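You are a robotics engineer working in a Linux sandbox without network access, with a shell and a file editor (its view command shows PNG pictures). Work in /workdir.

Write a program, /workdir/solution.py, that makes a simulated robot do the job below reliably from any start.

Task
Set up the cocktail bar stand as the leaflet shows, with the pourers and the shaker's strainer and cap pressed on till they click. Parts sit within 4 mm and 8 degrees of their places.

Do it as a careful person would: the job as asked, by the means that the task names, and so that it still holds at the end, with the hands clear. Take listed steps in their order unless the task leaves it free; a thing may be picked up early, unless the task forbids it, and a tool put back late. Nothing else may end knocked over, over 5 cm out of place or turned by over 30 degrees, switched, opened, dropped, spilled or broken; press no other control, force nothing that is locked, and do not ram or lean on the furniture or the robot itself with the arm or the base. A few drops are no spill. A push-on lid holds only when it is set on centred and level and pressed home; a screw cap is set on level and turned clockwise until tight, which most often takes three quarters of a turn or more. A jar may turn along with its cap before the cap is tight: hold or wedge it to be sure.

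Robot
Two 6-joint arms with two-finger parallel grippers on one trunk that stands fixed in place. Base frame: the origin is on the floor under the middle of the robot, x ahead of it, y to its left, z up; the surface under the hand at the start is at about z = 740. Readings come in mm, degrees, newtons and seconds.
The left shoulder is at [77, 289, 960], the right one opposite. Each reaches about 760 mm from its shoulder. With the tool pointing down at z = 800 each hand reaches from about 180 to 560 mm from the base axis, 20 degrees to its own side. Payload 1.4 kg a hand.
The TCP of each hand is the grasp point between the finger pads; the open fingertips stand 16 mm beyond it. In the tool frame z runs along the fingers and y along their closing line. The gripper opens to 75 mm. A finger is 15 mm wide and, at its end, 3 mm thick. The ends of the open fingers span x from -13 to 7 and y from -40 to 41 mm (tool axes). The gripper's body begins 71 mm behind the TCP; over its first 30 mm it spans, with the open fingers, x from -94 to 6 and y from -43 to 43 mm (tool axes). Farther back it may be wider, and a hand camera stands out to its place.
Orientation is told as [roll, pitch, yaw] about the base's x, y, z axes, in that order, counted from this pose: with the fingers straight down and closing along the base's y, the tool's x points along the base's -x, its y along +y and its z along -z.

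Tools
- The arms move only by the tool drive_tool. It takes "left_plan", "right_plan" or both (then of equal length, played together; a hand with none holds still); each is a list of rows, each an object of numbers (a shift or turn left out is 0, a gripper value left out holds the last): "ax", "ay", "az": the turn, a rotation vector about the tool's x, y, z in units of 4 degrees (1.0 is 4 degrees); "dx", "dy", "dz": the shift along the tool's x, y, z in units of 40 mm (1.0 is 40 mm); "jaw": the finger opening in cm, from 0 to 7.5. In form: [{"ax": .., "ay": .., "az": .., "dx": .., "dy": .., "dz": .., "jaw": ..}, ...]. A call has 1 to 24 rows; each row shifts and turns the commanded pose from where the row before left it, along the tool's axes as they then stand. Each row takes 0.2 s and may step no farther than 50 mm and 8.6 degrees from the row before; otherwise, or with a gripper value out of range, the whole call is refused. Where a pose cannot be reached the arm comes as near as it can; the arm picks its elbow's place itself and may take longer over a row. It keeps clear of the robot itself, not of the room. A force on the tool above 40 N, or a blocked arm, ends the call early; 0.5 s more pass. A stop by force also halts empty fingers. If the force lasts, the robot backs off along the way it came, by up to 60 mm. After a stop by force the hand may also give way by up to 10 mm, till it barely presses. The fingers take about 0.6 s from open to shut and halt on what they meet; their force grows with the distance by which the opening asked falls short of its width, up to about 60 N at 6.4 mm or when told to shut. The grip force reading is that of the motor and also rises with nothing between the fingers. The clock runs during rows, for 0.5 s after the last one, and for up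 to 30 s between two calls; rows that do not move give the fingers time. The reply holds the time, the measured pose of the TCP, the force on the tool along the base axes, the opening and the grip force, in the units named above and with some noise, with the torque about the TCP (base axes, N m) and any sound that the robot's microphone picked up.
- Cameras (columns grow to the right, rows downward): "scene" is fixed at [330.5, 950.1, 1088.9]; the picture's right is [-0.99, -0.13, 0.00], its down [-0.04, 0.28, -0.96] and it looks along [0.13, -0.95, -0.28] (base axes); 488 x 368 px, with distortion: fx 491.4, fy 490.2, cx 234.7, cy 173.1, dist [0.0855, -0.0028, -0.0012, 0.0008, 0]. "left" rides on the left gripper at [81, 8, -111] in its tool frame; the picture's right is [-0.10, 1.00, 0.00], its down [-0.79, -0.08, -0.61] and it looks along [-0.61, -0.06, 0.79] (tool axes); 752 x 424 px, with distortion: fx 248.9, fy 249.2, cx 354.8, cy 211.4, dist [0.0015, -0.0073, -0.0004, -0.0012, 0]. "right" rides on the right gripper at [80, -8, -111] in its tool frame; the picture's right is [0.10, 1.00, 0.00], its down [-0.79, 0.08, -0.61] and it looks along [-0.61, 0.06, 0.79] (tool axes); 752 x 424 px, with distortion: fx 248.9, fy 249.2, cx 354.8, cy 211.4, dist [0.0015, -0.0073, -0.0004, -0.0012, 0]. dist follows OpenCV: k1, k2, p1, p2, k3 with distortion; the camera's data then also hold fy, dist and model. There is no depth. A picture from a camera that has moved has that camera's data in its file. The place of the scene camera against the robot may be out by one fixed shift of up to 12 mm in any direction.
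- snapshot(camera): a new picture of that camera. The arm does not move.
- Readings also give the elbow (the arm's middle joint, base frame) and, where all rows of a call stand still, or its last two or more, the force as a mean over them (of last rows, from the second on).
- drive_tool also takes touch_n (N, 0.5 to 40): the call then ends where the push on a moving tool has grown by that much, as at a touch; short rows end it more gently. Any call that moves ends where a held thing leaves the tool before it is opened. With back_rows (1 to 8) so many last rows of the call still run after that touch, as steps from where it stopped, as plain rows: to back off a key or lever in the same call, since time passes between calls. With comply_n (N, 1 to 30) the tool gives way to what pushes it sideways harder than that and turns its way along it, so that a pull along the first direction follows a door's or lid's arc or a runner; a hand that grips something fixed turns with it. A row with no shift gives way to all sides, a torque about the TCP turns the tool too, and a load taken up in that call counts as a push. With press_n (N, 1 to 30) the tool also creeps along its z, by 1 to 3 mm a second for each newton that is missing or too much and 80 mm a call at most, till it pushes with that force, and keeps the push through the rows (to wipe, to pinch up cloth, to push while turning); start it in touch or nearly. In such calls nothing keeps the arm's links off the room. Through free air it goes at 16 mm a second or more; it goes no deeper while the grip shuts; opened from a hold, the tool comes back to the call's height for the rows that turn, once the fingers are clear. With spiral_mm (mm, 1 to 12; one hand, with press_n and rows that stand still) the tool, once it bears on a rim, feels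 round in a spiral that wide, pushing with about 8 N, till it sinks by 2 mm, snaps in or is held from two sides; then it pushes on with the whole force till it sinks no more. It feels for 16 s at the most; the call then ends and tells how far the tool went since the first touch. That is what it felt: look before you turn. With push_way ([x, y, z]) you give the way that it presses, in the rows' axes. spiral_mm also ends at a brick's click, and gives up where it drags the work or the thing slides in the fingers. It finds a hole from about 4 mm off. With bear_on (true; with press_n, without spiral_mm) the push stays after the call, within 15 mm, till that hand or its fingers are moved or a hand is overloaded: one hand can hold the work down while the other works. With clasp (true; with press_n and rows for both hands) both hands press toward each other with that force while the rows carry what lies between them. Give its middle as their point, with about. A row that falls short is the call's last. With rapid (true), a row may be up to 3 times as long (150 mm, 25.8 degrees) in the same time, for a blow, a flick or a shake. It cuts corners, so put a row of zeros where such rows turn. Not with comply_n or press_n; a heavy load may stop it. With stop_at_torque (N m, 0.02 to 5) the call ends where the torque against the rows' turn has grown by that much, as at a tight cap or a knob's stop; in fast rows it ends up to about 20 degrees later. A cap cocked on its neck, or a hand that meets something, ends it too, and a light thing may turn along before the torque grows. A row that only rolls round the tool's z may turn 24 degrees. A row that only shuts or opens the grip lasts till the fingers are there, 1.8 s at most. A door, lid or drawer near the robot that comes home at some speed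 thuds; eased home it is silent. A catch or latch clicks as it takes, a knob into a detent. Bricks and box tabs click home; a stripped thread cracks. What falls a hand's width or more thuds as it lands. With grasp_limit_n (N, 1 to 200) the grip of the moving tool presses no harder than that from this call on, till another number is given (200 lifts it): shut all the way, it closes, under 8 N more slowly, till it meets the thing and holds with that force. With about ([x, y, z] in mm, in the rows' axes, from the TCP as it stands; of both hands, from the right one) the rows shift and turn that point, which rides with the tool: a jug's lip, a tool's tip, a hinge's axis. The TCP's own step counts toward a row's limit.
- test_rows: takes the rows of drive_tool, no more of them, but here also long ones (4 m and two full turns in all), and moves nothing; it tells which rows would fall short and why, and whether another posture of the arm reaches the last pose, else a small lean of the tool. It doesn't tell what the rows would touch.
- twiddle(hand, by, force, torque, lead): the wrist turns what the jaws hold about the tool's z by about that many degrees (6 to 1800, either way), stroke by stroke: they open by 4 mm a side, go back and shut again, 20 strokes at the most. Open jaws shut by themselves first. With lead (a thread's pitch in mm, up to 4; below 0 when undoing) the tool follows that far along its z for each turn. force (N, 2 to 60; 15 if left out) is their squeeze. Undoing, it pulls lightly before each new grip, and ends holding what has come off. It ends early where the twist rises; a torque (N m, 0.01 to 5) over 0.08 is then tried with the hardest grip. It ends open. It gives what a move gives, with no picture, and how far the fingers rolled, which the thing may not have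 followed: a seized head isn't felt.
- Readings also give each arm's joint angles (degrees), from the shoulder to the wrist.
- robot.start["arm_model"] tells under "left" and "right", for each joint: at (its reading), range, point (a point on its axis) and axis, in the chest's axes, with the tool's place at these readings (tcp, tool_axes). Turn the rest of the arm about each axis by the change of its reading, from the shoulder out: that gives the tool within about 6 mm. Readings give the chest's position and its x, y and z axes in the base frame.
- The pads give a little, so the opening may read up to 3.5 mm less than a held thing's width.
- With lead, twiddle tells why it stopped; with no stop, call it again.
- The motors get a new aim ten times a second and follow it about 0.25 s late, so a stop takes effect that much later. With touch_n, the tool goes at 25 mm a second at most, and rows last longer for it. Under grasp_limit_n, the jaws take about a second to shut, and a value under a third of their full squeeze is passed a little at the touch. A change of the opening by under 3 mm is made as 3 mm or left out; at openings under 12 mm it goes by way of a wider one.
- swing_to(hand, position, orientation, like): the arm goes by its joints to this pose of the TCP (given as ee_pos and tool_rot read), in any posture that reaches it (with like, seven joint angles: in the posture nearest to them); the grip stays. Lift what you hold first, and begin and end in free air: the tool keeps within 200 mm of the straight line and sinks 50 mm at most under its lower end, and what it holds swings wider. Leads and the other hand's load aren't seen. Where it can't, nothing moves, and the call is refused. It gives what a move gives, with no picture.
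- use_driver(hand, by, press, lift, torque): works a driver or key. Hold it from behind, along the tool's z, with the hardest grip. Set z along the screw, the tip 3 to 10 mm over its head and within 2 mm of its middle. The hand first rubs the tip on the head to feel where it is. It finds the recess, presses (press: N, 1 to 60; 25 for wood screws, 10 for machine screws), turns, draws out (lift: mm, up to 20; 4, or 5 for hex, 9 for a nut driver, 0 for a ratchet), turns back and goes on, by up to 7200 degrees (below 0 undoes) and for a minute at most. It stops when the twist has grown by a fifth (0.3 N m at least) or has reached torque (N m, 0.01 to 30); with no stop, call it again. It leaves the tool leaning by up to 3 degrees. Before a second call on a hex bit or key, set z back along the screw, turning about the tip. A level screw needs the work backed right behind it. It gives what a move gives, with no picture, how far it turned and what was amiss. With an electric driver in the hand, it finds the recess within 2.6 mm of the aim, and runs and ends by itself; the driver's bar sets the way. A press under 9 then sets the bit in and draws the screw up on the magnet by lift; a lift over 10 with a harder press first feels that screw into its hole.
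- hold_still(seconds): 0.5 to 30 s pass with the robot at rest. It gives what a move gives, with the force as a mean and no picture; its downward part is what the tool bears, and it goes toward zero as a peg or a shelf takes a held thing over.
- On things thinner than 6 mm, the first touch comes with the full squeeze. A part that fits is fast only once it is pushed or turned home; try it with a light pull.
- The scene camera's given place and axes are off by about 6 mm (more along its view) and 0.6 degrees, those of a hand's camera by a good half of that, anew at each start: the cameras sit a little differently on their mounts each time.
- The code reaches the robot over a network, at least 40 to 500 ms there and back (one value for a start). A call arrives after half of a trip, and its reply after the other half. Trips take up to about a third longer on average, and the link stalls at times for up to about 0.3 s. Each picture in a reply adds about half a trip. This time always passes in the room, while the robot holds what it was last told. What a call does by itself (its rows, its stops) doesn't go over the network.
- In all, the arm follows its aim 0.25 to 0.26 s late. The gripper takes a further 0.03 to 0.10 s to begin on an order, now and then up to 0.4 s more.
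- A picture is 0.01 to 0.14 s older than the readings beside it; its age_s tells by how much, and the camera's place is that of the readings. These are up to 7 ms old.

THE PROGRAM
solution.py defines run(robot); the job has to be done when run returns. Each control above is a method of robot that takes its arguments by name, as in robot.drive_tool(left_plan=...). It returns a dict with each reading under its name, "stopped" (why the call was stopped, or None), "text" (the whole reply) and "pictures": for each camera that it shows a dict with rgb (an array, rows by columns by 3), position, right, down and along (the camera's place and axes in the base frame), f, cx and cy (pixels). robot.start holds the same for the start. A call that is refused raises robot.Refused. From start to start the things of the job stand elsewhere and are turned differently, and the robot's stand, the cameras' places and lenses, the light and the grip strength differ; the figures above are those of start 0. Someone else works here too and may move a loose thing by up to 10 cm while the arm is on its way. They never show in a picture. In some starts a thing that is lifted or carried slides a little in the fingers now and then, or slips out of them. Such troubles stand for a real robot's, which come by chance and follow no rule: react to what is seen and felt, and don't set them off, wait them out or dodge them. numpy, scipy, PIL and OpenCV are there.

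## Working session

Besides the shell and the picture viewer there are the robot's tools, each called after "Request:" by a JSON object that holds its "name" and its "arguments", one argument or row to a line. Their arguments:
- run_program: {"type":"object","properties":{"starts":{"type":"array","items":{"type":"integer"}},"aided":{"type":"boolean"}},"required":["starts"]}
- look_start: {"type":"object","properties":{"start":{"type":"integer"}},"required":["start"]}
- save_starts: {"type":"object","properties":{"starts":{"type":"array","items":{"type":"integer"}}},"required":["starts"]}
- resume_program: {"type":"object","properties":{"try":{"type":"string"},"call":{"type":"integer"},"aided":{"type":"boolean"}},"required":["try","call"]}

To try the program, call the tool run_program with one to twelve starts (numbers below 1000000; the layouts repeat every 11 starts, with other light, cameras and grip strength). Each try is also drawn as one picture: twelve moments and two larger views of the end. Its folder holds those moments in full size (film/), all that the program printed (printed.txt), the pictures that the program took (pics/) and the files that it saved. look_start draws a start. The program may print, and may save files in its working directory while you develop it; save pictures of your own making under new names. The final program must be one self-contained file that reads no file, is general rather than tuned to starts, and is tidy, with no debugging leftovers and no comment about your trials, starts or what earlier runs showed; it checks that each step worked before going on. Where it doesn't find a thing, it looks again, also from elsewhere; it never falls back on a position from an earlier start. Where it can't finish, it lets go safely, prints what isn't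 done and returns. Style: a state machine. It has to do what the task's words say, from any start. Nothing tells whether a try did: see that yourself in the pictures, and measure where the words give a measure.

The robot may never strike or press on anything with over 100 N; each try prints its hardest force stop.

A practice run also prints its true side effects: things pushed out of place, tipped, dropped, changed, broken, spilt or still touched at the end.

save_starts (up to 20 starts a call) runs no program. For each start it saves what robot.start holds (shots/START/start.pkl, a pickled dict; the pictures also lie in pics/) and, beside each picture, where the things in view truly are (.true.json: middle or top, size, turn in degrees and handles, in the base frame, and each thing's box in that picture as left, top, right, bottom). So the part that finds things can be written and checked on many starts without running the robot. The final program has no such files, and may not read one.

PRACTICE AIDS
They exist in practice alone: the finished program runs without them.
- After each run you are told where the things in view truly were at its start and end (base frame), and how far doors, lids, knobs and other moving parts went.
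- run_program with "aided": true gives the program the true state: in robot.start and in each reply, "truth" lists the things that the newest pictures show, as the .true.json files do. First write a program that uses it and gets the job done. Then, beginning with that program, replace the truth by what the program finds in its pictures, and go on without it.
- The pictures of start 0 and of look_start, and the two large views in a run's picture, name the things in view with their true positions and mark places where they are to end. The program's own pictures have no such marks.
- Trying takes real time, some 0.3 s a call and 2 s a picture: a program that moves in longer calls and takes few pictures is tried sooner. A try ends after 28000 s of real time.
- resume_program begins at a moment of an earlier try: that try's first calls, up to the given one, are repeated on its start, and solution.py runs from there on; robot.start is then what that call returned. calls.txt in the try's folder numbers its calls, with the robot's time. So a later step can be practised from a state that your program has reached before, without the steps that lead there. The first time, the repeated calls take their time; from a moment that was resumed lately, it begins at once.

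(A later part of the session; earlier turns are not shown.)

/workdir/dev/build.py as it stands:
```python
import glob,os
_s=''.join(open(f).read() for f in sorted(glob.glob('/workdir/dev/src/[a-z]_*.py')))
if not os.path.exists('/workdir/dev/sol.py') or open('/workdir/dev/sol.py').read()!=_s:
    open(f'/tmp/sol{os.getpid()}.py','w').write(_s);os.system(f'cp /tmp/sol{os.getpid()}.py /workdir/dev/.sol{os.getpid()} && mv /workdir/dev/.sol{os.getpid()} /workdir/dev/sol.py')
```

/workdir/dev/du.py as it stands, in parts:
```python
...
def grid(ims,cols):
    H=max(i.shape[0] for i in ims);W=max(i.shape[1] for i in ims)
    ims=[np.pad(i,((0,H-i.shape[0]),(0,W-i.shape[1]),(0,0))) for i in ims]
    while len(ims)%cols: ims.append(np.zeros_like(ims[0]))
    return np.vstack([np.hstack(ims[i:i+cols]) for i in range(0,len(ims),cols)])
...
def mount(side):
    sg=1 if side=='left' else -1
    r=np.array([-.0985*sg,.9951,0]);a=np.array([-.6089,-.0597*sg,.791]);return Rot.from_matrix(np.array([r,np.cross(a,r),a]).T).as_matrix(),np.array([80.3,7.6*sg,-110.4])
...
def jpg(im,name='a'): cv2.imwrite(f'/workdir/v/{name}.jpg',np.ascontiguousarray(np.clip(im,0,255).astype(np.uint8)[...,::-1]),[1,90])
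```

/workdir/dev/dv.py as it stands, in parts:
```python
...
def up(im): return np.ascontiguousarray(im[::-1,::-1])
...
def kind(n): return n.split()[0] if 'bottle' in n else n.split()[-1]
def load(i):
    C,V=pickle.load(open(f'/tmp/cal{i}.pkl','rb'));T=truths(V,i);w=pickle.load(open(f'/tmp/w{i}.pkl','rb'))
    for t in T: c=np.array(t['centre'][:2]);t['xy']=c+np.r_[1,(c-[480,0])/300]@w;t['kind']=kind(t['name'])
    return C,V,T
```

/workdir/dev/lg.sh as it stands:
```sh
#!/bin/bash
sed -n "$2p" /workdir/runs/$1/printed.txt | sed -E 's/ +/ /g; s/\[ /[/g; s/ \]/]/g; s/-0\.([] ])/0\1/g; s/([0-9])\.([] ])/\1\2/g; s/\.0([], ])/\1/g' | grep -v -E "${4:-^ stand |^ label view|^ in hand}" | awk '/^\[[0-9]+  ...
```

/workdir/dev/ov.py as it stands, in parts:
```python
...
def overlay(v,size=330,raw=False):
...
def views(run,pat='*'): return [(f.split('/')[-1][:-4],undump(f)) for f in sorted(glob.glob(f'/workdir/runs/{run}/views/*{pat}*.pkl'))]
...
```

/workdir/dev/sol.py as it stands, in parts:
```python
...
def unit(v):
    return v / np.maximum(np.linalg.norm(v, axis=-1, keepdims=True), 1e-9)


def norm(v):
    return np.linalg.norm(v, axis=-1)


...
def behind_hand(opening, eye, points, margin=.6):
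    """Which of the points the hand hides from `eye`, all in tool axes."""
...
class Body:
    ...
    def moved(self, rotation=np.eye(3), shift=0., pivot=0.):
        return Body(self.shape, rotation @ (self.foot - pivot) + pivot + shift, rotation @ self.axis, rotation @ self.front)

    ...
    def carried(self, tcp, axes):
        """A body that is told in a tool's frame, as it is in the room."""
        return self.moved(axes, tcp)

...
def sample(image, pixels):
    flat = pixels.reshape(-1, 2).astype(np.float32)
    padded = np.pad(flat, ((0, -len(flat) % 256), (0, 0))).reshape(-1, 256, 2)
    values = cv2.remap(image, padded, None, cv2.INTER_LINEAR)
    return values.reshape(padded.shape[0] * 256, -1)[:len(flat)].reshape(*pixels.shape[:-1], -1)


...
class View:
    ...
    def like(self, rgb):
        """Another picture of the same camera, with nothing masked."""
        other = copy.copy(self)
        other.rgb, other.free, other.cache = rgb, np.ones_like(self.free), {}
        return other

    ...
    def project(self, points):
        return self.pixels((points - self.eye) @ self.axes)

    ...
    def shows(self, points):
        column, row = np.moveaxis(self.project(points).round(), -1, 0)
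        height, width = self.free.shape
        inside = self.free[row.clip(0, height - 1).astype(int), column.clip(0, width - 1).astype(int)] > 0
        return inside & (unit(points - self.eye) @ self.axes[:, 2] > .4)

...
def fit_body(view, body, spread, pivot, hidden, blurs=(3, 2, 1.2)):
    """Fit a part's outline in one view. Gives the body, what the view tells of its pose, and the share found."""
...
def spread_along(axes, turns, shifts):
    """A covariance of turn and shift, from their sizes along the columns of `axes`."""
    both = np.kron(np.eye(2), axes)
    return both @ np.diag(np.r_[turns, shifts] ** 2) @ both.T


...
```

```bash
cd /workdir; dev/lg.sh 036_start4 868,1110 300 | grep -v -E "check_label|twist" | sed -E 's/ rim [^|]*\|//g; s/yaw-?[0-9.]+ //g; s/ aim [^|]*\|//g' | cut -c1-210; grep -h found runs/036_start*/printed.txt | grep -E "strainer|cap|pourer" | awk '{printf "%s %s; ", $2, $0 ~ /T\[/ ? "" : "noT"} END {print ""}' >/dev/null; for s in 0 1 3 4; do grep -m17 -h "^  found" runs/036_start$s/printed.txt | sed -E 's/^  found (\w+) .*\] ([0-9.]+).*/\1 \2/' | tr '\n' ' '; echo; done
```

```text
 refit [-2 0 0.4] [0.5 0.4 0] 0.47 T[6, 0, -1] z[744, 835] tilt2 |
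1019 grasp: at grip [-2.8 2.2 -1.6] [0.3 0 0.3] | closed 13 14.0 |
1026 lift:
1028 carry: put cost 2 [407.6 251.8 746] [0 0 1] |
1030 sight_tip: tip [-6.4 -1.1 4.8] 0.51 T[4, -2, 0] z[839, 931] tilt6 mine [-6.9 0.1 56.9] |
1033 peck: landing [0.5 0 0] roll -25.0 | foot [2.2 -0.7 5.3] [-0.
1051 lower: foot [4.4 0.4 -26.8] [-2.6, -0.5, 8.2] |
1056 inspect: left [-1.3 3.4 0.2] [0.3 0.3 0] 0.43 T[5, -3, 0] z[745, 837] tilt3 |
1057 plan:pick 3 cost 4.8 right axis [-0.6 0 -0.8] at [454 -293.6 789.2] |
1057 approach: refit [-4.8 0.1 0] [1.1 0.1 0] 0.36 T[11, 2, 0] z[744, 835] tilt2 |
1060 grasp: at grip [-0.5 0.2 0.3] [0.1 -0.1 0.3] | closed 13.4 14.0 |
1064 lift:
1066 carry: put cost 2.5 [407.5 217.6 746] [0 0 1] |
1068 sight_tip: tip [-5.6 2.4 4.3] 0.51 T[3, 2, -1] z[838, 930] tilt3 mine [-1.8 -5.8 57] |TROUBLE pick 3: a place is out of the right arm's reach |
1072 carry: put cost inf [407.5 217.6 746] [0 0 1] |TROUBLE pick 3: there is no spot for the part in this grip |
1074 put_away: put cost 0.8 [340 -130.8 740] [0 0 1] |
1075 set_down: set down [-2 -2 0.5] [0 0 1] |
1081 inspect: left [-1.7 -1 -0.2] [-1.1 -1.9 0] 0.11 T[20, 25, -40] z[733, 757] tilt86 |
1082 plan:pick 3 cost 2.6 left axis [-0.3 0 -0.9] at [335.2 -133 785.1] |
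1082 approach: refit [-3.9 0.9 0] [0.3 0 0] 0.05 T[24, 24, -40] z[733, 757] tilt86 |TROUBLE pick 3: the part is not where it was |
1089 search: found pick [348.4 -109.2 744.6] [0.5 0.9 0.1] 3.37 T[7, 1, 0] z[733, 757] tilt86 |
1100 plan:pick 3 cost 4.5 right axis [-0.6 0 -0.8] at [457 -249.6 789.2] |
1100 approach: refit [-5.4 0.2 0] [1.4 0.1 0] 0.38 T[10, 2, 0] z[744, 835] tilt2 |
1103 grasp: at grip [0.7 0.1 0.1] [0 -0.3 0] | closed 13 14.0 |
1108 lift:
1110 carry: put cost 2.6 [407.5 217.6 746] [0 0 1] |
1112 sight_tip: tip [-3.7 0.9 2.9] 0.48 T[3, 3, -1] z[837, 928] tilt2 mine [-1.8 -3.5 57.2] |
1115 peck: landing [0.8 0.2 0] roll 4.0 | foot [0.4 1.3 8.1] [-1.4, -3.7, 
1137 withdraw: foot [1.3 5.5 0] [2.9, 4.4, 2.4] |
1139 sight_tip: tip [-22.9 -1.8 12] 0.36 T[-7, -9, -3] z[840, 932] tilt8 mine [-12.7 -13.5 54.2] |TROUBLE pick 3: a place is out of the right arm's reach |
1143 put_away: put cost 0.6 [260 -30.8 740] [0 0 1] |
1144 set_down: set down [0.1 0.1 -2.1] [0 0 1] |
1150 inspect: left [7.5 -3.6 0] [-0.9 -1.4 0] 0.09 T[-13, -27, -40] z[733, 757] tilt86 |TROUBLE pick 3: the part is not where it was put |
1151 search: found pick [251.2 -61.4 744.6] [0.3 1 0.1] 3.41 T[2, 0, 0] z[733, 757] tilt86 |
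1161 plan:pick 3 cost 11.3 right axis [-0.9 0 -0.4] at [251.2 -61.4 744.6] |
1161 approach: refit [-3.3 0.9 0.2] [0 0 -5.1] 0.5 T[5, 0, 0] z[733, 757] tilt86 |
1163 grasp: at grip [-2.5 0.9 3.1] [0.4 0.1 0.1] | closed 13.2 14.0 |
1170 lift:
1172 carry: put cost 2 [407.5 217.6 746] [0 0 1] |
1174 sight_tip: tip [-21.9 -3.3 31.5] 0.54 T[-13, -8, -6] z[801, 893] tilt2 mine [-21.1 -14.1 51.4] |
1177 peck: landing [-0.4 0.3 0] roll 16.0 | foot [0.7 1.5 4.3] [1.8
1203 lower: foot [-13.1 -4.2 -35.3] [-1.9, 0.7, 3.8] |
1208 inspect: left [-16.2 12.8 0] [2.5 2.7 0] 0.22 T[19, 23, 0] z[745, 837] tilt3 |
1209 plan:pick 4 cost 32.4 right axis [-1 0 0] at [348.4 -109.2 744.6] |
1209 approach: refit [2.1 1.8 0] [0.3 -0.1 4.9] 0.49 T[5, -1, 0] z[733, 757] tilt86 |
1211 grasp: at grip [0.1 -0.9 0.9] [0.1 0 -0.2] | closed 12.8 14.0 |
1216 lift:
1218 carry: put cost 19.6 [280 -95.9 741.4] [0 1 0.1] |
1219 set_down: set down [-0.2 0.3 0.5] [0 1 0.1] |
1225 inspect: left [-1.9 -0.4 -0.3] [0.3 0 -1.7] 0.48 T[5, 0, 0] z[733, 756] tilt86 |
1226 plan:pick 4 cost 8 right axis [-0.9 0 -0.4] at [279.2 -50.9 744.6] |
1226 approach: refit [0 0.3 -0.1] [0.2 0 0.3] 0.35 T[5, 0, 0] z[733, 756] tilt86 |
1228 grasp: at grip [-0.3 0 2.6] [0.2 -0.2 0.1] | closed 13 14.0 |
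1235 lift:
1237 carry: put cost 2.6 [407.4 183.5 746] [0 0 1] |
1239 sight_tip:TROUBLE pick 4: the right arm fell short |
1243 carry: put cost 2.6 [407.4 183.5 746] [0 0 1] |
1244 sight_tip:TROUBLE pick 4: the right arm fell short |
1248 put_away: put cost 1 [200.9 -68.2 741.4] [0.9 -0.5 0.1] |
1250 set_down: set down [2.5 0.6 0] [0.9 -0.5 0.1] |
1256 inspect: left [-1.4 -0.1 0.2] [0.1 0.1 0.6] 0.44 T[7, 1, 0] z[733, 756] tilt86 |
1257 plan:pick 4 cost 12.1 right axis [-0.9 0 -0.4] at [241.4 -89.8 744.7] |
1257 approach: refit [0.4 1.1 0.2] [0 0.1 0.1] 0.45 T[6, 0, 0] z[733, 756] tilt86 |
1259 grasp: at grip [1.8 1.2 3] [-0.2 0.4 0.1] | closed 13.2 14.0 |
1266 lift:
1268 carry: put cost 2.6 [407.4 183.5 746] [0 0 1] |
1270 sight_tip:TROUBLE pick 4: the right arm fell short |
1274 carry: put cost 2.6 [407.4 183.5 746] [0 0 1] |
1275 sight_tip:TROUBLE pick 4: the right arm fell short |
1279 put_away: put cost 0.9 [194.9 -90.8 741.4] [1 0 0.1] |
1281 set_down: set down [0.7 -0.1 0.3] [1 0 0.1] |
1287 inspect: left [-0.3 2.1 0.4] [0 0.1 -1.1] 0.5 T[6, 0, 0] z[733, 756] tilt86 |
1288 plan:pick 4 cost 12.7 right axis [-0.9 0 -0.4] at [240.3 -89.8 744.9] |
1288 approach: refit [-0.1 -0.1 0.2] [0 0.1 0] 0.49 T[6, 0, 0] z[733, 756] tilt86 |
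1290 grasp: at grip [0.5 0.8 2.9] [-0.2 0.3 0.1] | closed 13.4 14.0 |
1297 lift:
1299 carry: put cost 2.6 [407.4 183.5 746] [0 0 1] |cpu 173 mem 219 |setbacks {'orange pourer': 9, 'green pourer': 1, 'red pourer': 6, 'strainer': 3, 'pick 3': 5, 'pick 4': 4} calls 1301 clock 2223.4 |.........
muddler 2.52 green 2.49 red 2.4 pick 2.19 jar 2.15 pick 2.1 orange 2.05 pick 1.97 pick 1.88 pourer 1.82 pourer 1.68 tin 1.58 cap 1.49 jigger 1.41 strainer 1.25 stirrer 1.24 pourer 1.0 
red 2.33 green 2.32 jar 2.18 pourer 2.03 pick 1.97 pick 1.92 muddler 1.88 pick 1.84 pick 1.75 orange 1.69 tin 1.68 pourer 1.66 jigger 1.59 strainer 1.45 stirrer 1.27 cap 0.97 pourer 0.56 
orange 2.49 jar 2.29 pick 2.03 pick 2.01 muddler 1.97 pick 1.88 red 1.72 pick 1.72 pourer 1.71 tin 1.6 green 1.54 cap 1.5 pourer 1.46 stirrer 1.27 jigger 1.27 pourer 1.14 strainer 0.66 
green 2.51 red 2.45 pick 2.31 orange 2.26 jar 2.21 pick 2.2 pick 2.17 pourer 2.12 pick 2.1 cap 1.69 jigger 1.68 muddler 1.66 pourer 1.53 stirrer 1.44 tin 1.38 pourer 1.04 strainer 0.56 
```

```bash
cd /workdir/dev; cat > /tmp/t.py <<'EOF'
from ov import *
L=views('036_start4','tip_pick')
ims=[]
for n,v in L:
    w=v.like(v.rgb);w.eye,w.axes=v.mount
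    c=w.project(v.was.at(30));r=75;k=2.2
    M=np.array([[k,0,-k*(c[0]-r)],[0,k,-k*(c[1]-r)]]);im=cv2.warpAffine(((v.rgb/255.)**.75*255).astype(np.uint8),M,(330,330),flags=cv2.INTER_CUBIC)
    for b,col in((v.was,(255,0,255)),(v.held,(0,255,255))):
        u=w.project(b.foot)*k+M[:,2];cv2.circle(im,tuple(u.round().astype(int).tolist()),6,col,1)
    im=up(im);cv2.putText(im,f'{n} c{v.call}',(3,14),0,.45,(255,255,0));ims.append(im)
jpg(grid(ims[-8:],4))
EOF
PYTHONPATH=. python3 /tmp/t.py
```

```text
Traceback (most recent call last):
  File "/tmp/t.py", line 1, in <module>
    from ov import *
  File "/workdir/dev/ov.py", line 1, in <module>
    from dv import *
  File "/workdir/dev/dv.py", line 2, in <module>
    from sol import *
  File "/workdir/dev/sol.py", line 4, in <module>
    import cv2
ModuleNotFoundError: No module named 'cv2'
```

View /workdir/v/a.jpg

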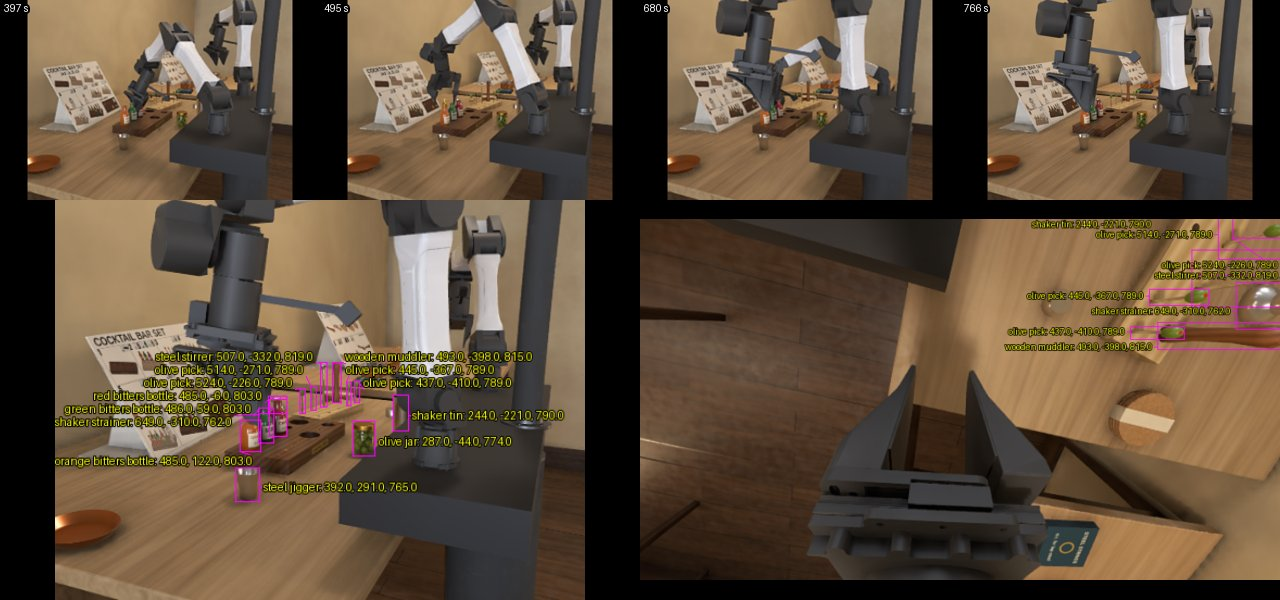

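```bash
cd /workdir/dev; cat > /usr/local/bin/py <<'EOF' 2>/dev/null || true
#!/bin/bash
PYTHONPATH=/workdir/dev:$PYTHONPATH exec python3 "$@"
EOF
chmod +x /usr/local/bin/py 2>/dev/null; which py || { printf '#!/bin/bash\nPYTHONPATH=/workdir/dev:$PYTHONPATH exec python3 "$@"\n' > /workdir/dev/py; chmod +x /workdir/dev/py; echo local; }; PYTHONPATH=/workdir/dev:$PYTHONPATH python3 /tmp/t.py
```

```text
localbash: /usr/local/bin/py: No such file or directory
which: no py in (/usr/local/sbin:/usr/local/bin:/usr/sbin:/usr/bin:/sbin:/bin)
```

View /workdir/v/a.jpg

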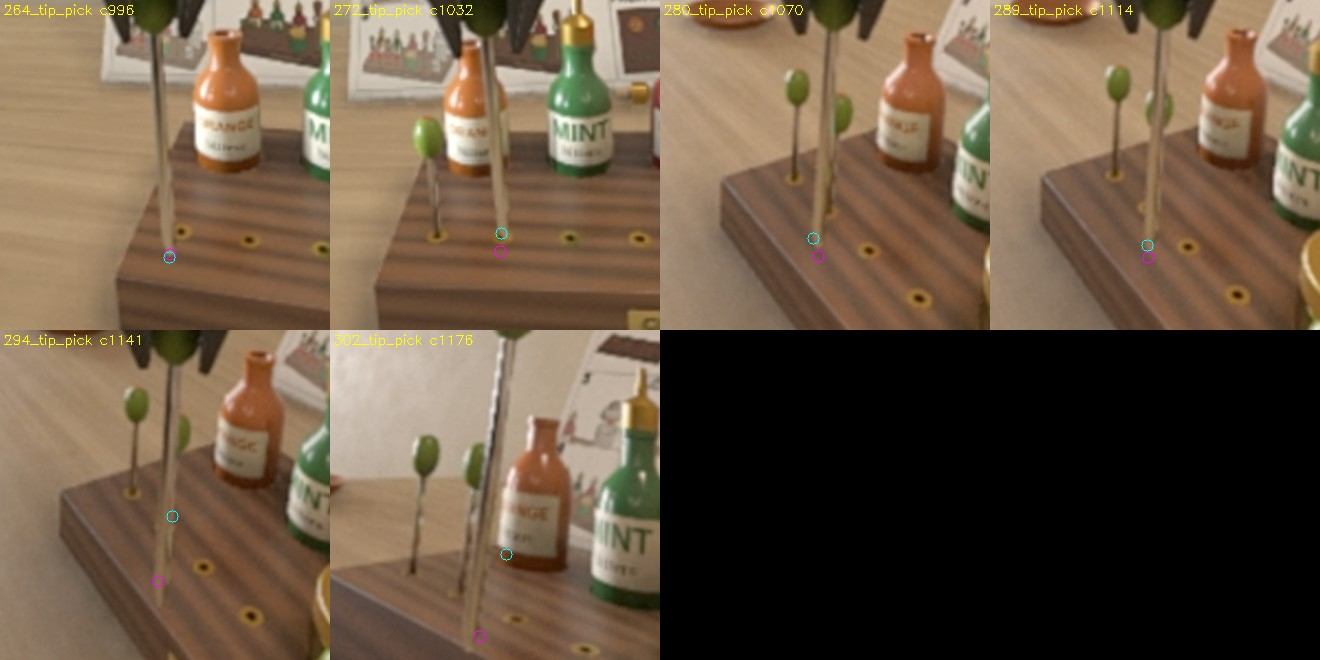

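```bash
cd /workdir/dev; cat > st.py <<'EOF'
import sys,re,glob,collections
A=collections.defaultdict(list)
for f in sorted(x for r in sys.argv[1:] for x in glob.glob(f'/workdir/runs/{r}*/printed.txt')):
    name=None;n=0
    for l in open(f):
        m=re.match(r'([a-z]+(?: pourer| \d)?) cost',l)
        if m:
            if n: A[name].append(f'{n}x')
            name=m[1].split()[-1] if 'pourer' in m[1] else 'bottle' if m[1] in('red','green','orange') else m[1].split()[0];n=0
        if re.match(r'\[.*\] (insert|peck)',l): n+=1
        if re.match(r'\[.*\] (release|press)',l) and n: A[name].append(str(n));n=0
for k,v in A.items(): print(k,' '.join(v))
EOF
python3 st.py 036; grep -h -A12 "] insert" ../runs/036_start*/printed.txt | grep -E "^  start" | sed -E 's/ +/ /g' | awk '{print $0}' | python3 -c "
import sys,re,numpy as np
E=np.array([[float(x) for x in re.findall(r'-?\d+\.?\d*',l)] for l in sys.stdin]);print(len(E),np.percentile(np.abs(E),[50,80,95],axis=0).round(1))"
```

```text
bottle 1 1 1 1 1 10 4 1 1 1 1 1 1
pourer 3 2 3 1 1 1 1 1 1 1 1 1 1 1 6
tin 3 6 1
strainer 1 1 1
cap 1 1 1
jigger 1 1 2
jar 1 1 1
stirrer 2 2 2
muddler 1 1 1
pick 2 1 1 1 1 1 2 1 1 1 1 1
75 [[0.4 0.4 0.8 0.2 0.3 0.3]
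 [1.  0.8 1.8 0.4 0.5 0.7]
 [2.8 1.2 4.8 0.7 0.8 1.1]]
```

```bash
cd /workdir/dev; cat > ih.py <<'EOF'
from ov import *
import sys
def own_of(v):
    w=v.like(v.rgb);w.eye,w.axes=v.mount;A=v.axes@v.mount[1].T;return w,v.eye-A@v.mount[0],A
def terr(v,body,name):
    w,p,A=own_of(v);b=body.carried(p,A);L=[t for t in v.truth or [] if kind(t['name'])==name]
    if not L: return np.full(3,np.nan)
    t=min(L,key=lambda t:norm(np.array(t['centre'])-b.middle));return np.array(t['centre'])-b.middle
if __name__=='__main__':
  for run in sys.argv[1].split(','):
    for n,v in views(run,'held_')+[x for x in views(run,'over_red') if run[-1]=='1' and 310<x[1].call<320]:
        name=n.split('_')[-1];w,p,A=own_of(v);down=unit(A.T@-UP*[1,0,1]);held=v.was
        hid=lambda q: behind_hand(v.opening,w.eye,q)
        ray=unit((held.middle-w.eye)*[1,0,1]);F=np.column_stack([np.cross([0,1,0],ray),[0,1,0],ray])
        o=[]
        for s in (-16,-12,-8,-4,0,4,8,12,16,20,24):
            b,_,f=fit_body(w,held.moved(shift=s*down),spread_along(F,[.01,.03,.02],[1.2,.5,.5]),PADS,hid,(2,1.2));o.append(f)
        print(n[:14].ljust(14),v.call,' '.join(f'{100*x:2.0f}' for x in o),terr(v,held,name).round())
EOF
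./py ih.py 036_start0,036_start1
```

```text
004_held_orang 77 16 34 35 56 53 38 42 22 22 24 18 [ 0. -1.  2.]
014_held_green 113 23 29 20 29 27 31 27 20 17 18 18 [-1. -2.  1.]
024_held_red   149 19 23 21 42 40 35 22 20 17 22 15 [1. 0. 1.]
032_held_poure 184 15 19 23 17 17 20 23 18 18 16 15 [ 4. -2.  0.]
054_held_poure 237 11 20 27 39 47 41 21 20 13 10 10 [2. 3. 2.]
071_held_poure 291 16 12 19 28 31 27 17 13 10  8  7 [ 5. -0.  2.]
075_held_poure 311 16 23 27 23 19 24 26 20 22 21 21 [ 2. -4.  2.]
100_held_poure 404 11 14 18 26 35 34 31 17  8  9  6 [2. 1. 1.]
104_held_poure 424 21 27 29 25 23 25 26 22 20 23 22 [ 3. -5.  2.]
117_held_tin   480  9 12 18 26 27 26 17 14 13 13 13 [ 4. -1.  1.]
127_held_strai 530 19 21  8 16 24 37 26 23 19 13 13 [ 6. -1.  1.]
136_held_cap   564 23  8  8 39 31 36  7 10 12  8 13 [nan nan nan]
145_held_jigge 597 17 16 27 32 36 39 16 13  8  9  8 [ 1. -0.  2.]
151_held_jar   625 22 30 26 28 44 39 31 23 21 19 19 [ 1. -1.  3.]
168_held_muddl 704 22 30 33 27 33 34 26 22 22 16 19 [7. 2. 0.]
004_held_orang 79 27 24 22 43 43 40 26 22 20 15 22 [9. 3. 2.]
014_held_green 119 21 18 20 21 25 26 21 18 11 18 16 [8. 3. 2.]
028_held_red   175 31 26 26 35 32 21 23 24 18 18 23 [8. 1. 1.]
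054_held_red   314 30 27 27 48 41 37 22 26 35 35 31 [  8.   2. -19.]
071_held_poure 401 17 19 26 32 25 22 22 16 16 13 12 [11.  1.  0.]
084_held_poure 445 15 20 12 28 32 38 41 16  6 11  5 [11.  2. -0.]
105_held_poure 527  8 15 11 15 23 27 25  8 10  7  7 [12.  6.  0.]
122_held_tin   587 13 15 22 28 32 25 15  9 12 11 12 [13.  2.  1.]
138_held_strai 673  9  9 13 21 26 30 27 20 10 11 14 [13.  3.  1.]
147_held_cap   705 13 12 11 28 40 29 27 10 11 10  7 [nan nan nan]
156_held_jigge 739  9 10 11 28 34 28 25 12 10  7  6 [7. 1. 1.]
162_held_jar   761 20 23 24 45 30 29 21 20 18 14 12 [4. 3. 3.]
179_held_muddl 839 25 27 27 28 34 37 22 18 13 15 18 [16.  4.  0.]
055_over_red   317 36 22 31 43 44 36 27 25 42 40 35 [  7.   3. -20.]
```

```bash
cd /workdir/dev; cat > /tmp/t.py <<'EOF'
from ih import *
ims=[]
for run,pat,s in (('036_start1','054_held',0),('036_start1','054_held',20),('036_start1','004_held',0),('036_start1','028_held',0),('036_start0','032_held',0),('036_start0','075_held',0),('036_start0','054_held',0),('036_start1','122_held',0),('036_start1','138_held',0),('036_start1','156_held',0),('036_start1','162_held',0),('036_start1','179_held',0)):
    n,v=views(run,pat)[0];w,p,A=own_of(v);v.held=v.was.moved(shift=s*(A.T@-UP));ims.append(overlay(v))
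jpg(grid(ims,4))
EOF
./py /tmp/t.py
```

```text
(no output)
```

View /workdir/v/a.jpg

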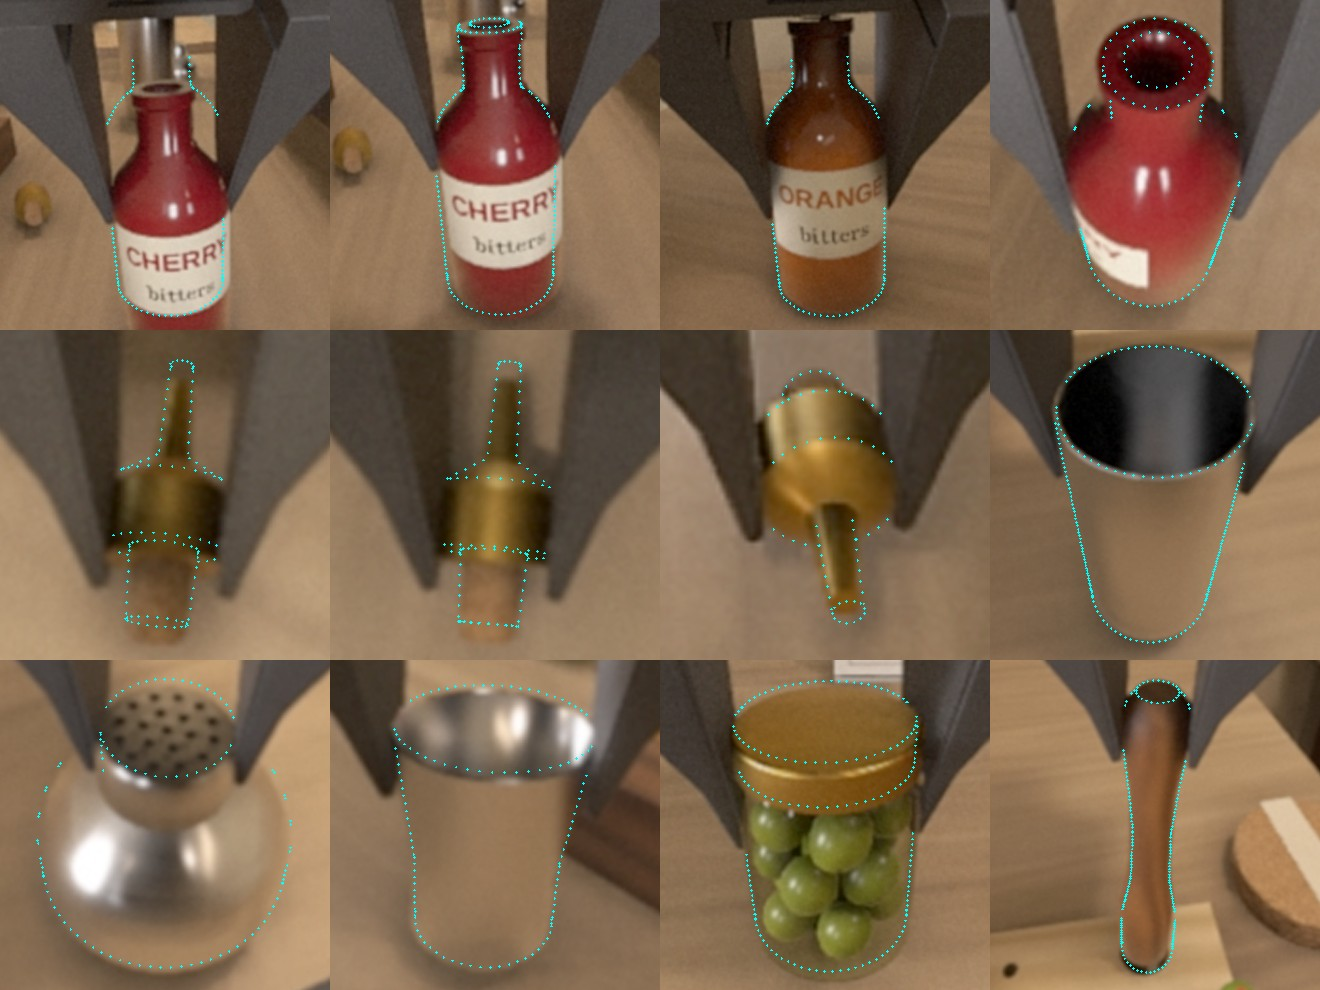

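```bash
cd /workdir/dev; ls /tmp/cal*.pkl /tmp/w*.pkl 2>/dev/null | tr '\n' ' '; cat > /tmp/t.py <<'EOF'
from dv import *
ims=[]
for i in (0,3,4,7):
    C,V,T=load(i)
    g=np.mgrid[0:1000:5,-900:900:5,740:741][...,0].transpose(1,2,0).astype(np.float32)
    S=np.array([np.where((v.shows(g))[...,None],sample(v.rgb,v.project(g)).astype(np.float32),np.nan) for v in V])
    im=np.nan_to_num(np.nanmedian(S,0)).astype(np.uint8)[::-1,::-1];im=cv2.resize(im,None,fx=1.8,fy=1.8)
    for y in range(-800,801,200): cv2.putText(im,str(y),(int((900-y)/5*1.8)-12,350),0,.35,(255,255,0));im[352:,int((900-y)/5*1.8)]=255
    for x in range(100,1000,100): cv2.putText(im,str(x),(8,int((1000-x)/5*1.8)+4),0,.35,(255,255,0));im[int((1000-x)/5*1.8),:6]=255
    cv2.putText(im,f'{i} stand {C.stand.origin[:2].round()}',(200,14),0,.45,(255,255,0));ims.append(im)
jpg(np.vstack([np.hstack(ims[:2]),np.hstack(ims[2:])]))
EOF
./py /tmp/t.py 2>&1 | tail -3
```

```text
/tmp/cal0.pkl /tmp/cal1.pkl /tmp/cal10.pkl /tmp/cal2.pkl /tmp/cal3.pkl /tmp/cal4.pkl /tmp/cal5.pkl /tmp/cal6.pkl /tmp/cal7.pkl /tmp/cal8.pkl /tmp/cal9.pkl /tmp/w0.pkl /tmp/w1.pkl /tmp/w10.pkl /tmp/w2.pkl /tmp/w3.pkl /tmp/w4.pkl /tmp/w5.pkl /tmp/w6.pkl /tmp/w7.pkl /tmp/w8.pkl /tmp/w9.pkl /tmp/t.py:7: RuntimeWarning: All-NaN slice encountered
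  im=np.nan_to_num(np.nanmedian(S,0)).astype(np.uint8)[::-1,::-1];im=cv2.resize(im,None,fx=1.8,fy=1.8)
```

View /workdir/v/a.jpg

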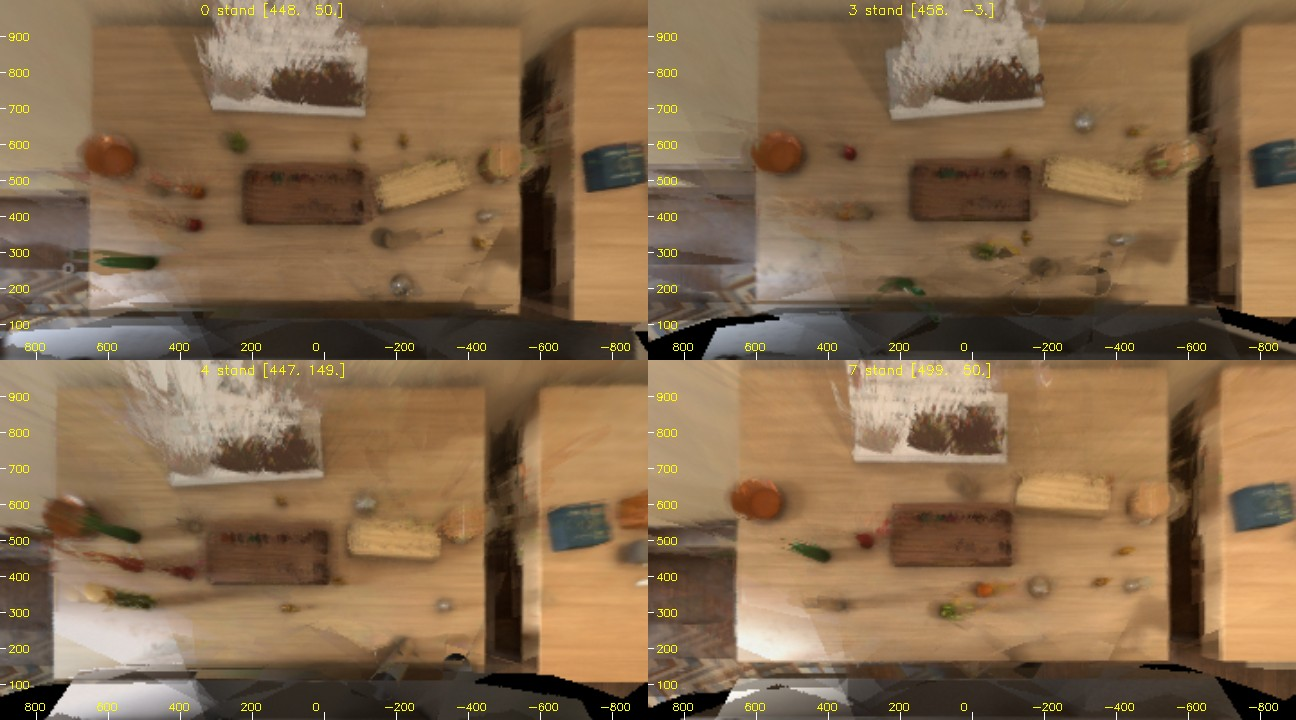

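```bash
cd /workdir/dev; wc src/*.py; cat src/f_move.py
```

```text
   117    595   4207 src/a_kin.py
   286   1976  14816 src/b_shapes.py
   163   1041   8367 src/c_view.py
   164   1045   9106 src/d_calib.py
   182   1170   9790 src/e_find.py
   211   1284  10925 src/f_move.py
    67    454   3391 src/g_room.py
   138    990   7380 src/h_plan.py
   196   1104  10341 src/i_world.py
   106    665   5374 src/j_handle.py
   125    850   6549 src/k_job.py
   369   1757  18195 src/l_machine.py
  2124  12931 108441 total


# ---------------------------------------------------------------- driving an arm

class Trouble(Exception):
    """A step went wrong in a way that a fresh look and a new try may mend."""


class OutOfReach(Trouble):
    """The arm cannot get there."""


class Arm:
    """One arm, driven by its joints: `aim` is what the motors are told, `read` is where they have got to."""

    STIFFNESS = np.array([80., 80., 80., 10., 10., 10.])
    SLIP = np.radians([.08, .15, .2, .15, .1, .1])

    def __init__(self, robot, side, calibration):
        self.robot, self.side, self.calibration = robot, side, calibration
        self.clicks = 0
        self.take(robot.start)
        self.aim = self.read
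        # Each joint trails its aim by a bias, plus its friction in the way it last moved. Both are learnt.
        self.trail = np.radians([(0, .3), (-.3, 1.3), (-.2, .5), (0, .7), (0, .7), (0, .5)])
        self.trail_doubt = np.radians([.1, .4, .25, .25, .2, .2])[:, None, None] ** 2 * np.eye(2)

    def listen(self, reply):
        self.clicks += any(sound in str(reply.get('heard')) for sound in ('snap', 'click'))
        return reply

    def take(self, reply):
        self.reply, self.opening = self.listen(reply), reply[f'{self.side}_width']
        azimuth, shoulder, _, elbow, pitch, swing, roll = np.radians(reply[f'{self.side}_joint angles'])
        mirror = -SIGN[self.side]
        self.read = np.array([mirror * azimuth, shoulder, elbow, pitch, mirror * (np.pi / 2 - swing), mirror * roll])
        self.sharpen(reply[f'{self.side}_ee_pos'], read_axes(reply[f'{self.side}_tool_rot']), np.zeros(3), .0005)

    def sharpen(self, place, axes, point, doubt):
        """Readings are rounded; the told place of a point of the tool, with the tool's axes, sharpens the joints'."""
        noise = np.array([.04] * 3 + [.0005] * 3)
        tcp, now, _ = forward(self.side, self.read)
        misfit = np.r_[place - tcp - now @ point, turn_of(axes @ now.T)] / noise
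        slope = self.jacobian(point) / noise[:, None]
        self.read = self.read + np.linalg.solve(slope.T @ slope + np.eye(6) / doubt ** 2, slope.T @ misfit)

    def tool(self, read):
        return self.calibration.tool(self.side, self.calibration.flexed(self.side, read))

    def joints_for(self, tcp, axes):
        return self.calibration.joints_for(self.side, tcp, axes)

    @property
    def pose(self):
        return self.calibration.tool(self.side, self.calibration.flexed(self.side, self.read, self.aim - self.read))

    @property
    def upward_force(self):
        return self.reply[f'{self.side}_contact_force'][2]

    def look(self):
        picture = self.listen(self.robot.snapshot(camera=self.side))['pictures'][self.side]
        place, axes = self.calibration.told_mount[self.side]
        self.sharpen(picture['position'], picture_axes(picture) @ axes.T, place, .001)
        view = View(picture, self.side, self.calibration.flexed(self.side, self.read, self.aim - self.read), self.opening)
        self.calibration.pose_view(view)
        view.mask_hand(*self.calibration.mount[self.side])
        view.learn_wood()
        return view

    def rest(self):
        """Make the present reading the aim, which also makes the aim known after a call that ended early."""
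        tcp, axes, _ = forward(self.side, self.read)
        self.aim = self.read
        self.take(self.robot.swing_to(hand=self.side, position=tcp.tolist(), like=self.reply[f'{self.side}_joint angles'],
                                      orientation=Rotation.from_matrix(axes @ FINGERS_DOWN).as_euler('xyz', True).tolist()))

    def paced(self, path, step):
        """The path cut into rows of at most `step` mm, and of as much turn as suits that."""
        tcp, axes, _ = forward(self.side, path)
        lengths = np.maximum(norm(np.diff(tcp, axis=0)), 330 * norm(turn_of(axes[:-1].transpose(0, 2, 1) @ axes[1:])))
        along = np.r_[0, np.cumsum(lengths + 1e-6)]
        marks = np.linspace(0, along[-1], int(along[-1] / step) + 2)[1:]
        return np.column_stack([np.interp(marks, along, joint) for joint in path.T])

    def drive(self, aims, jaw=None, **options):
        """Play one row for each aim."""
        aims = np.vstack([self.paced(np.array(pair), 44) for pair in zip([self.aim, *aims], aims)])
        tcp, axes, _ = forward(self.side, np.vstack([self.aim, aims]))
        back = axes[:-1].transpose(0, 2, 1)
        steps = np.c_[apply(back, np.diff(tcp, axis=0)) / 40, np.degrees(turn_of(back @ axes[1:])) / 4]
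        rows = [dict(zip(('dx', 'dy', 'dz', 'ax', 'ay', 'az'), step)) for step in steps.tolist()]
        if jaw is not None:
            rows[0]['jaw'] = float(np.clip(jaw, 0, 75)) / 10
        for first in range(0, len(rows), 24):
            self.take(self.robot.drive_tool(**{f'{self.side}_plan': rows[first:first + 24]}, **options))
            why = self.reply['stopped']
            if why or any('reach' in key for key in self.reply):
                self.rest()
                raise Trouble(why) if why else OutOfReach(f'the {self.side} arm fell short')
        self.aim = aims[-1]

    def relax(self):
        """Stop pushing on whatever the tool touches."""
        self.drive([self.read + self.trail[:, 0]])

    def place_of(self, point):
        tcp, axes = self.pose
        return tcp + axes @ point

    def set_jaw(self, opening, **options):
        self.drive([self.aim], opening, **options)

    def with_friction(self, path):
        """The aims that make the joints follow `path`, and the way in which each joint moved last."""
        bias, friction = self.trail.T
        way, aims = np.clip((self.aim - self.read - bias) / friction, -1, 1), []
        for before, now in zip([self.read, *path], path):
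            way = np.clip(way + (now - before) / .002, -1, 1)
            aims.append(now + bias + way * friction)
        return aims, way

    def learn_friction(self, way, moved):
        for k in np.flatnonzero(moved & (np.abs(way) == 1)):
            row, doubt = np.array([1., way[k]]), self.trail_doubt[k] + np.diag([.001, .0005]) ** 2
            gain = doubt @ row / (row @ doubt @ row + .005 ** 2)
            self.trail[k] += gain * np.clip(self.aim[k] - self.read[k] - row @ self.trail[k], -.012, .012)
            self.trail_doubt[k] = doubt - np.outer(gain, row @ doubt)
        self.trail[:, 1] = self.trail[:, 1].clip(.003, .045)

    def follow(self, corners, step, jaw=None, free=True):
        """Go by the joints through the corners, easing into each. `free` says that nothing will be touched."""
        path, before = [], self.read
        for start, end in zip([self.read, *corners], corners):
            rows = self.paced(start + np.linspace(0, 1, 20)[:, None] * (end - start), step)
            path += [*rows[:-1], end + .25 * (np.vstack([start, rows])[-2] - end), end]
        self.trace(np.array(path), jaw, free)

    def loading(self, force, point):
        """How far the aims must lie beyond the joints for `point` of the tool to push with `force`."""
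        return force @ self.jacobian(point)[:3] / 1000 / self.STIFFNESS

    def trace(self, path, jaw=None, free=True, load=0.):
        if not joint_room(path).min() > min(-1, joint_room(self.read) - 1):
            raise OutOfReach(f'a move is out of the {self.side} arm\'s reach')
        aims, way = self.with_friction(path)
        aims = np.array(aims) + load
        before = np.vstack([self.read, path])[max(len(path) - 4, 0)]
        self.drive(aims, jaw)
        if free:
            self.learn_friction(way, way * (self.read - before) > .01)

    def line(self, tcp, axes, step, pivot=np.zeros(3)):
        """Readings along a straight move of `pivot`, a point in the tool's frame."""
        start, start_axes = self.tool(self.read)
        rotation = turn_of(axes @ start_axes.T)
        first, last = start + start_axes @ pivot, tcp + axes @ pivot
        share = np.linspace(0, 1, int(max(norm(last - first), 200 * norm(rotation)) / step) + 2)[1:, None]
        axes = turn(share * rotation) @ start_axes
        return self.joints_for(first + share * (last - first) - axes @ pivot, axes)

    def slide(self, tcp, axes, step=8, jaw=None, free=True, pivot=np.zeros(3)):
        self.trace(self.line(tcp, axes, step, pivot), jaw, free)

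    def lift(self, height, step=8):
        """Go straight up, as far as the arm reaches."""
        tcp, axes = self.tool(self.read)
        path = self.line(tcp + max(height, 1) * UP, axes, step)
        path = path[np.minimum.accumulate(joint_room(path)) > -1]
        if len(path):
            self.trace(path, free=False)

    def dip(self, point, depth):
        """Lower a point of the tool by the shoulder alone, so that no other joint slips."""
        bias, friction = self.trail[1]
        start = max(self.aim[1], self.read[1] + bias + .6 * friction)
        aims = np.tile(self.aim, (7, 1))
        aims[:, 1] = np.linspace(start, max(start, self.read[1] + bias + friction) - depth / self.jacobian(point)[2, 1], len(aims))
        self.drive(aims)

    def jacobian(self, point):
        """How a point of the tool shifts (mm) and the tool turns with each joint."""
        tcp, axes, _ = forward(self.side, self.read + 1e-5 * np.eye(7, 6))
        place = tcp + axes @ point
        return np.c_[place[:6] - place[6], turn_of(axes[:6] @ axes[6].T)].T / 1e-5

    def settle(self, tcp, axes, point=np.zeros(3), within=(1., 1., 2., .03, .03, .03), tries=8, fall=-UP):
        """Nudge the joints until `point` of the tool is where this pose has it. Gives what is left, in tolerances.

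        Sideways errors count as they will be once the point has gone on along `fall` to its proper height.
        """
        weights = np.eye(6)
        weights[:2, 2] = -fall[:2] / fall[2]
        weights /= np.array(within)[:, None]
        for count in range(tries + 1):
            now, now_axes = self.pose
            error = weights @ np.r_[tcp + axes @ point - now - now_axes @ point, turn_of(axes @ now_axes.T)]
            if norm(error) < 1 or count == tries:
                return norm(error)
            slope = weights @ self.jacobian(point)
            # Few joints should move, since each one that does may slip too far.
            choices = []
            for moving in np.mgrid[(slice(2),) * 6].reshape(6, -1).T[1:]:
                used = slope * moving
                change = np.linalg.solve(used.T @ used + np.eye(6) / .03 ** 2, used.T @ error)
                choices.append((norm(error - used @ change) ** 2 + ((used * self.SLIP) ** 2).sum(), change))
            change = min(choices, key=lambda choice: choice[0])[1]
            bias, friction = self.trail.T
            way, lag = np.sign(change), self.aim - self.read - bias
            push = np.maximum(way * lag, .85 * friction) + np.maximum(.8 * np.abs(change), .6 * self.SLIP)
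            self.drive([self.read + bias + np.where(way, way * push, .8 * lag)])
```

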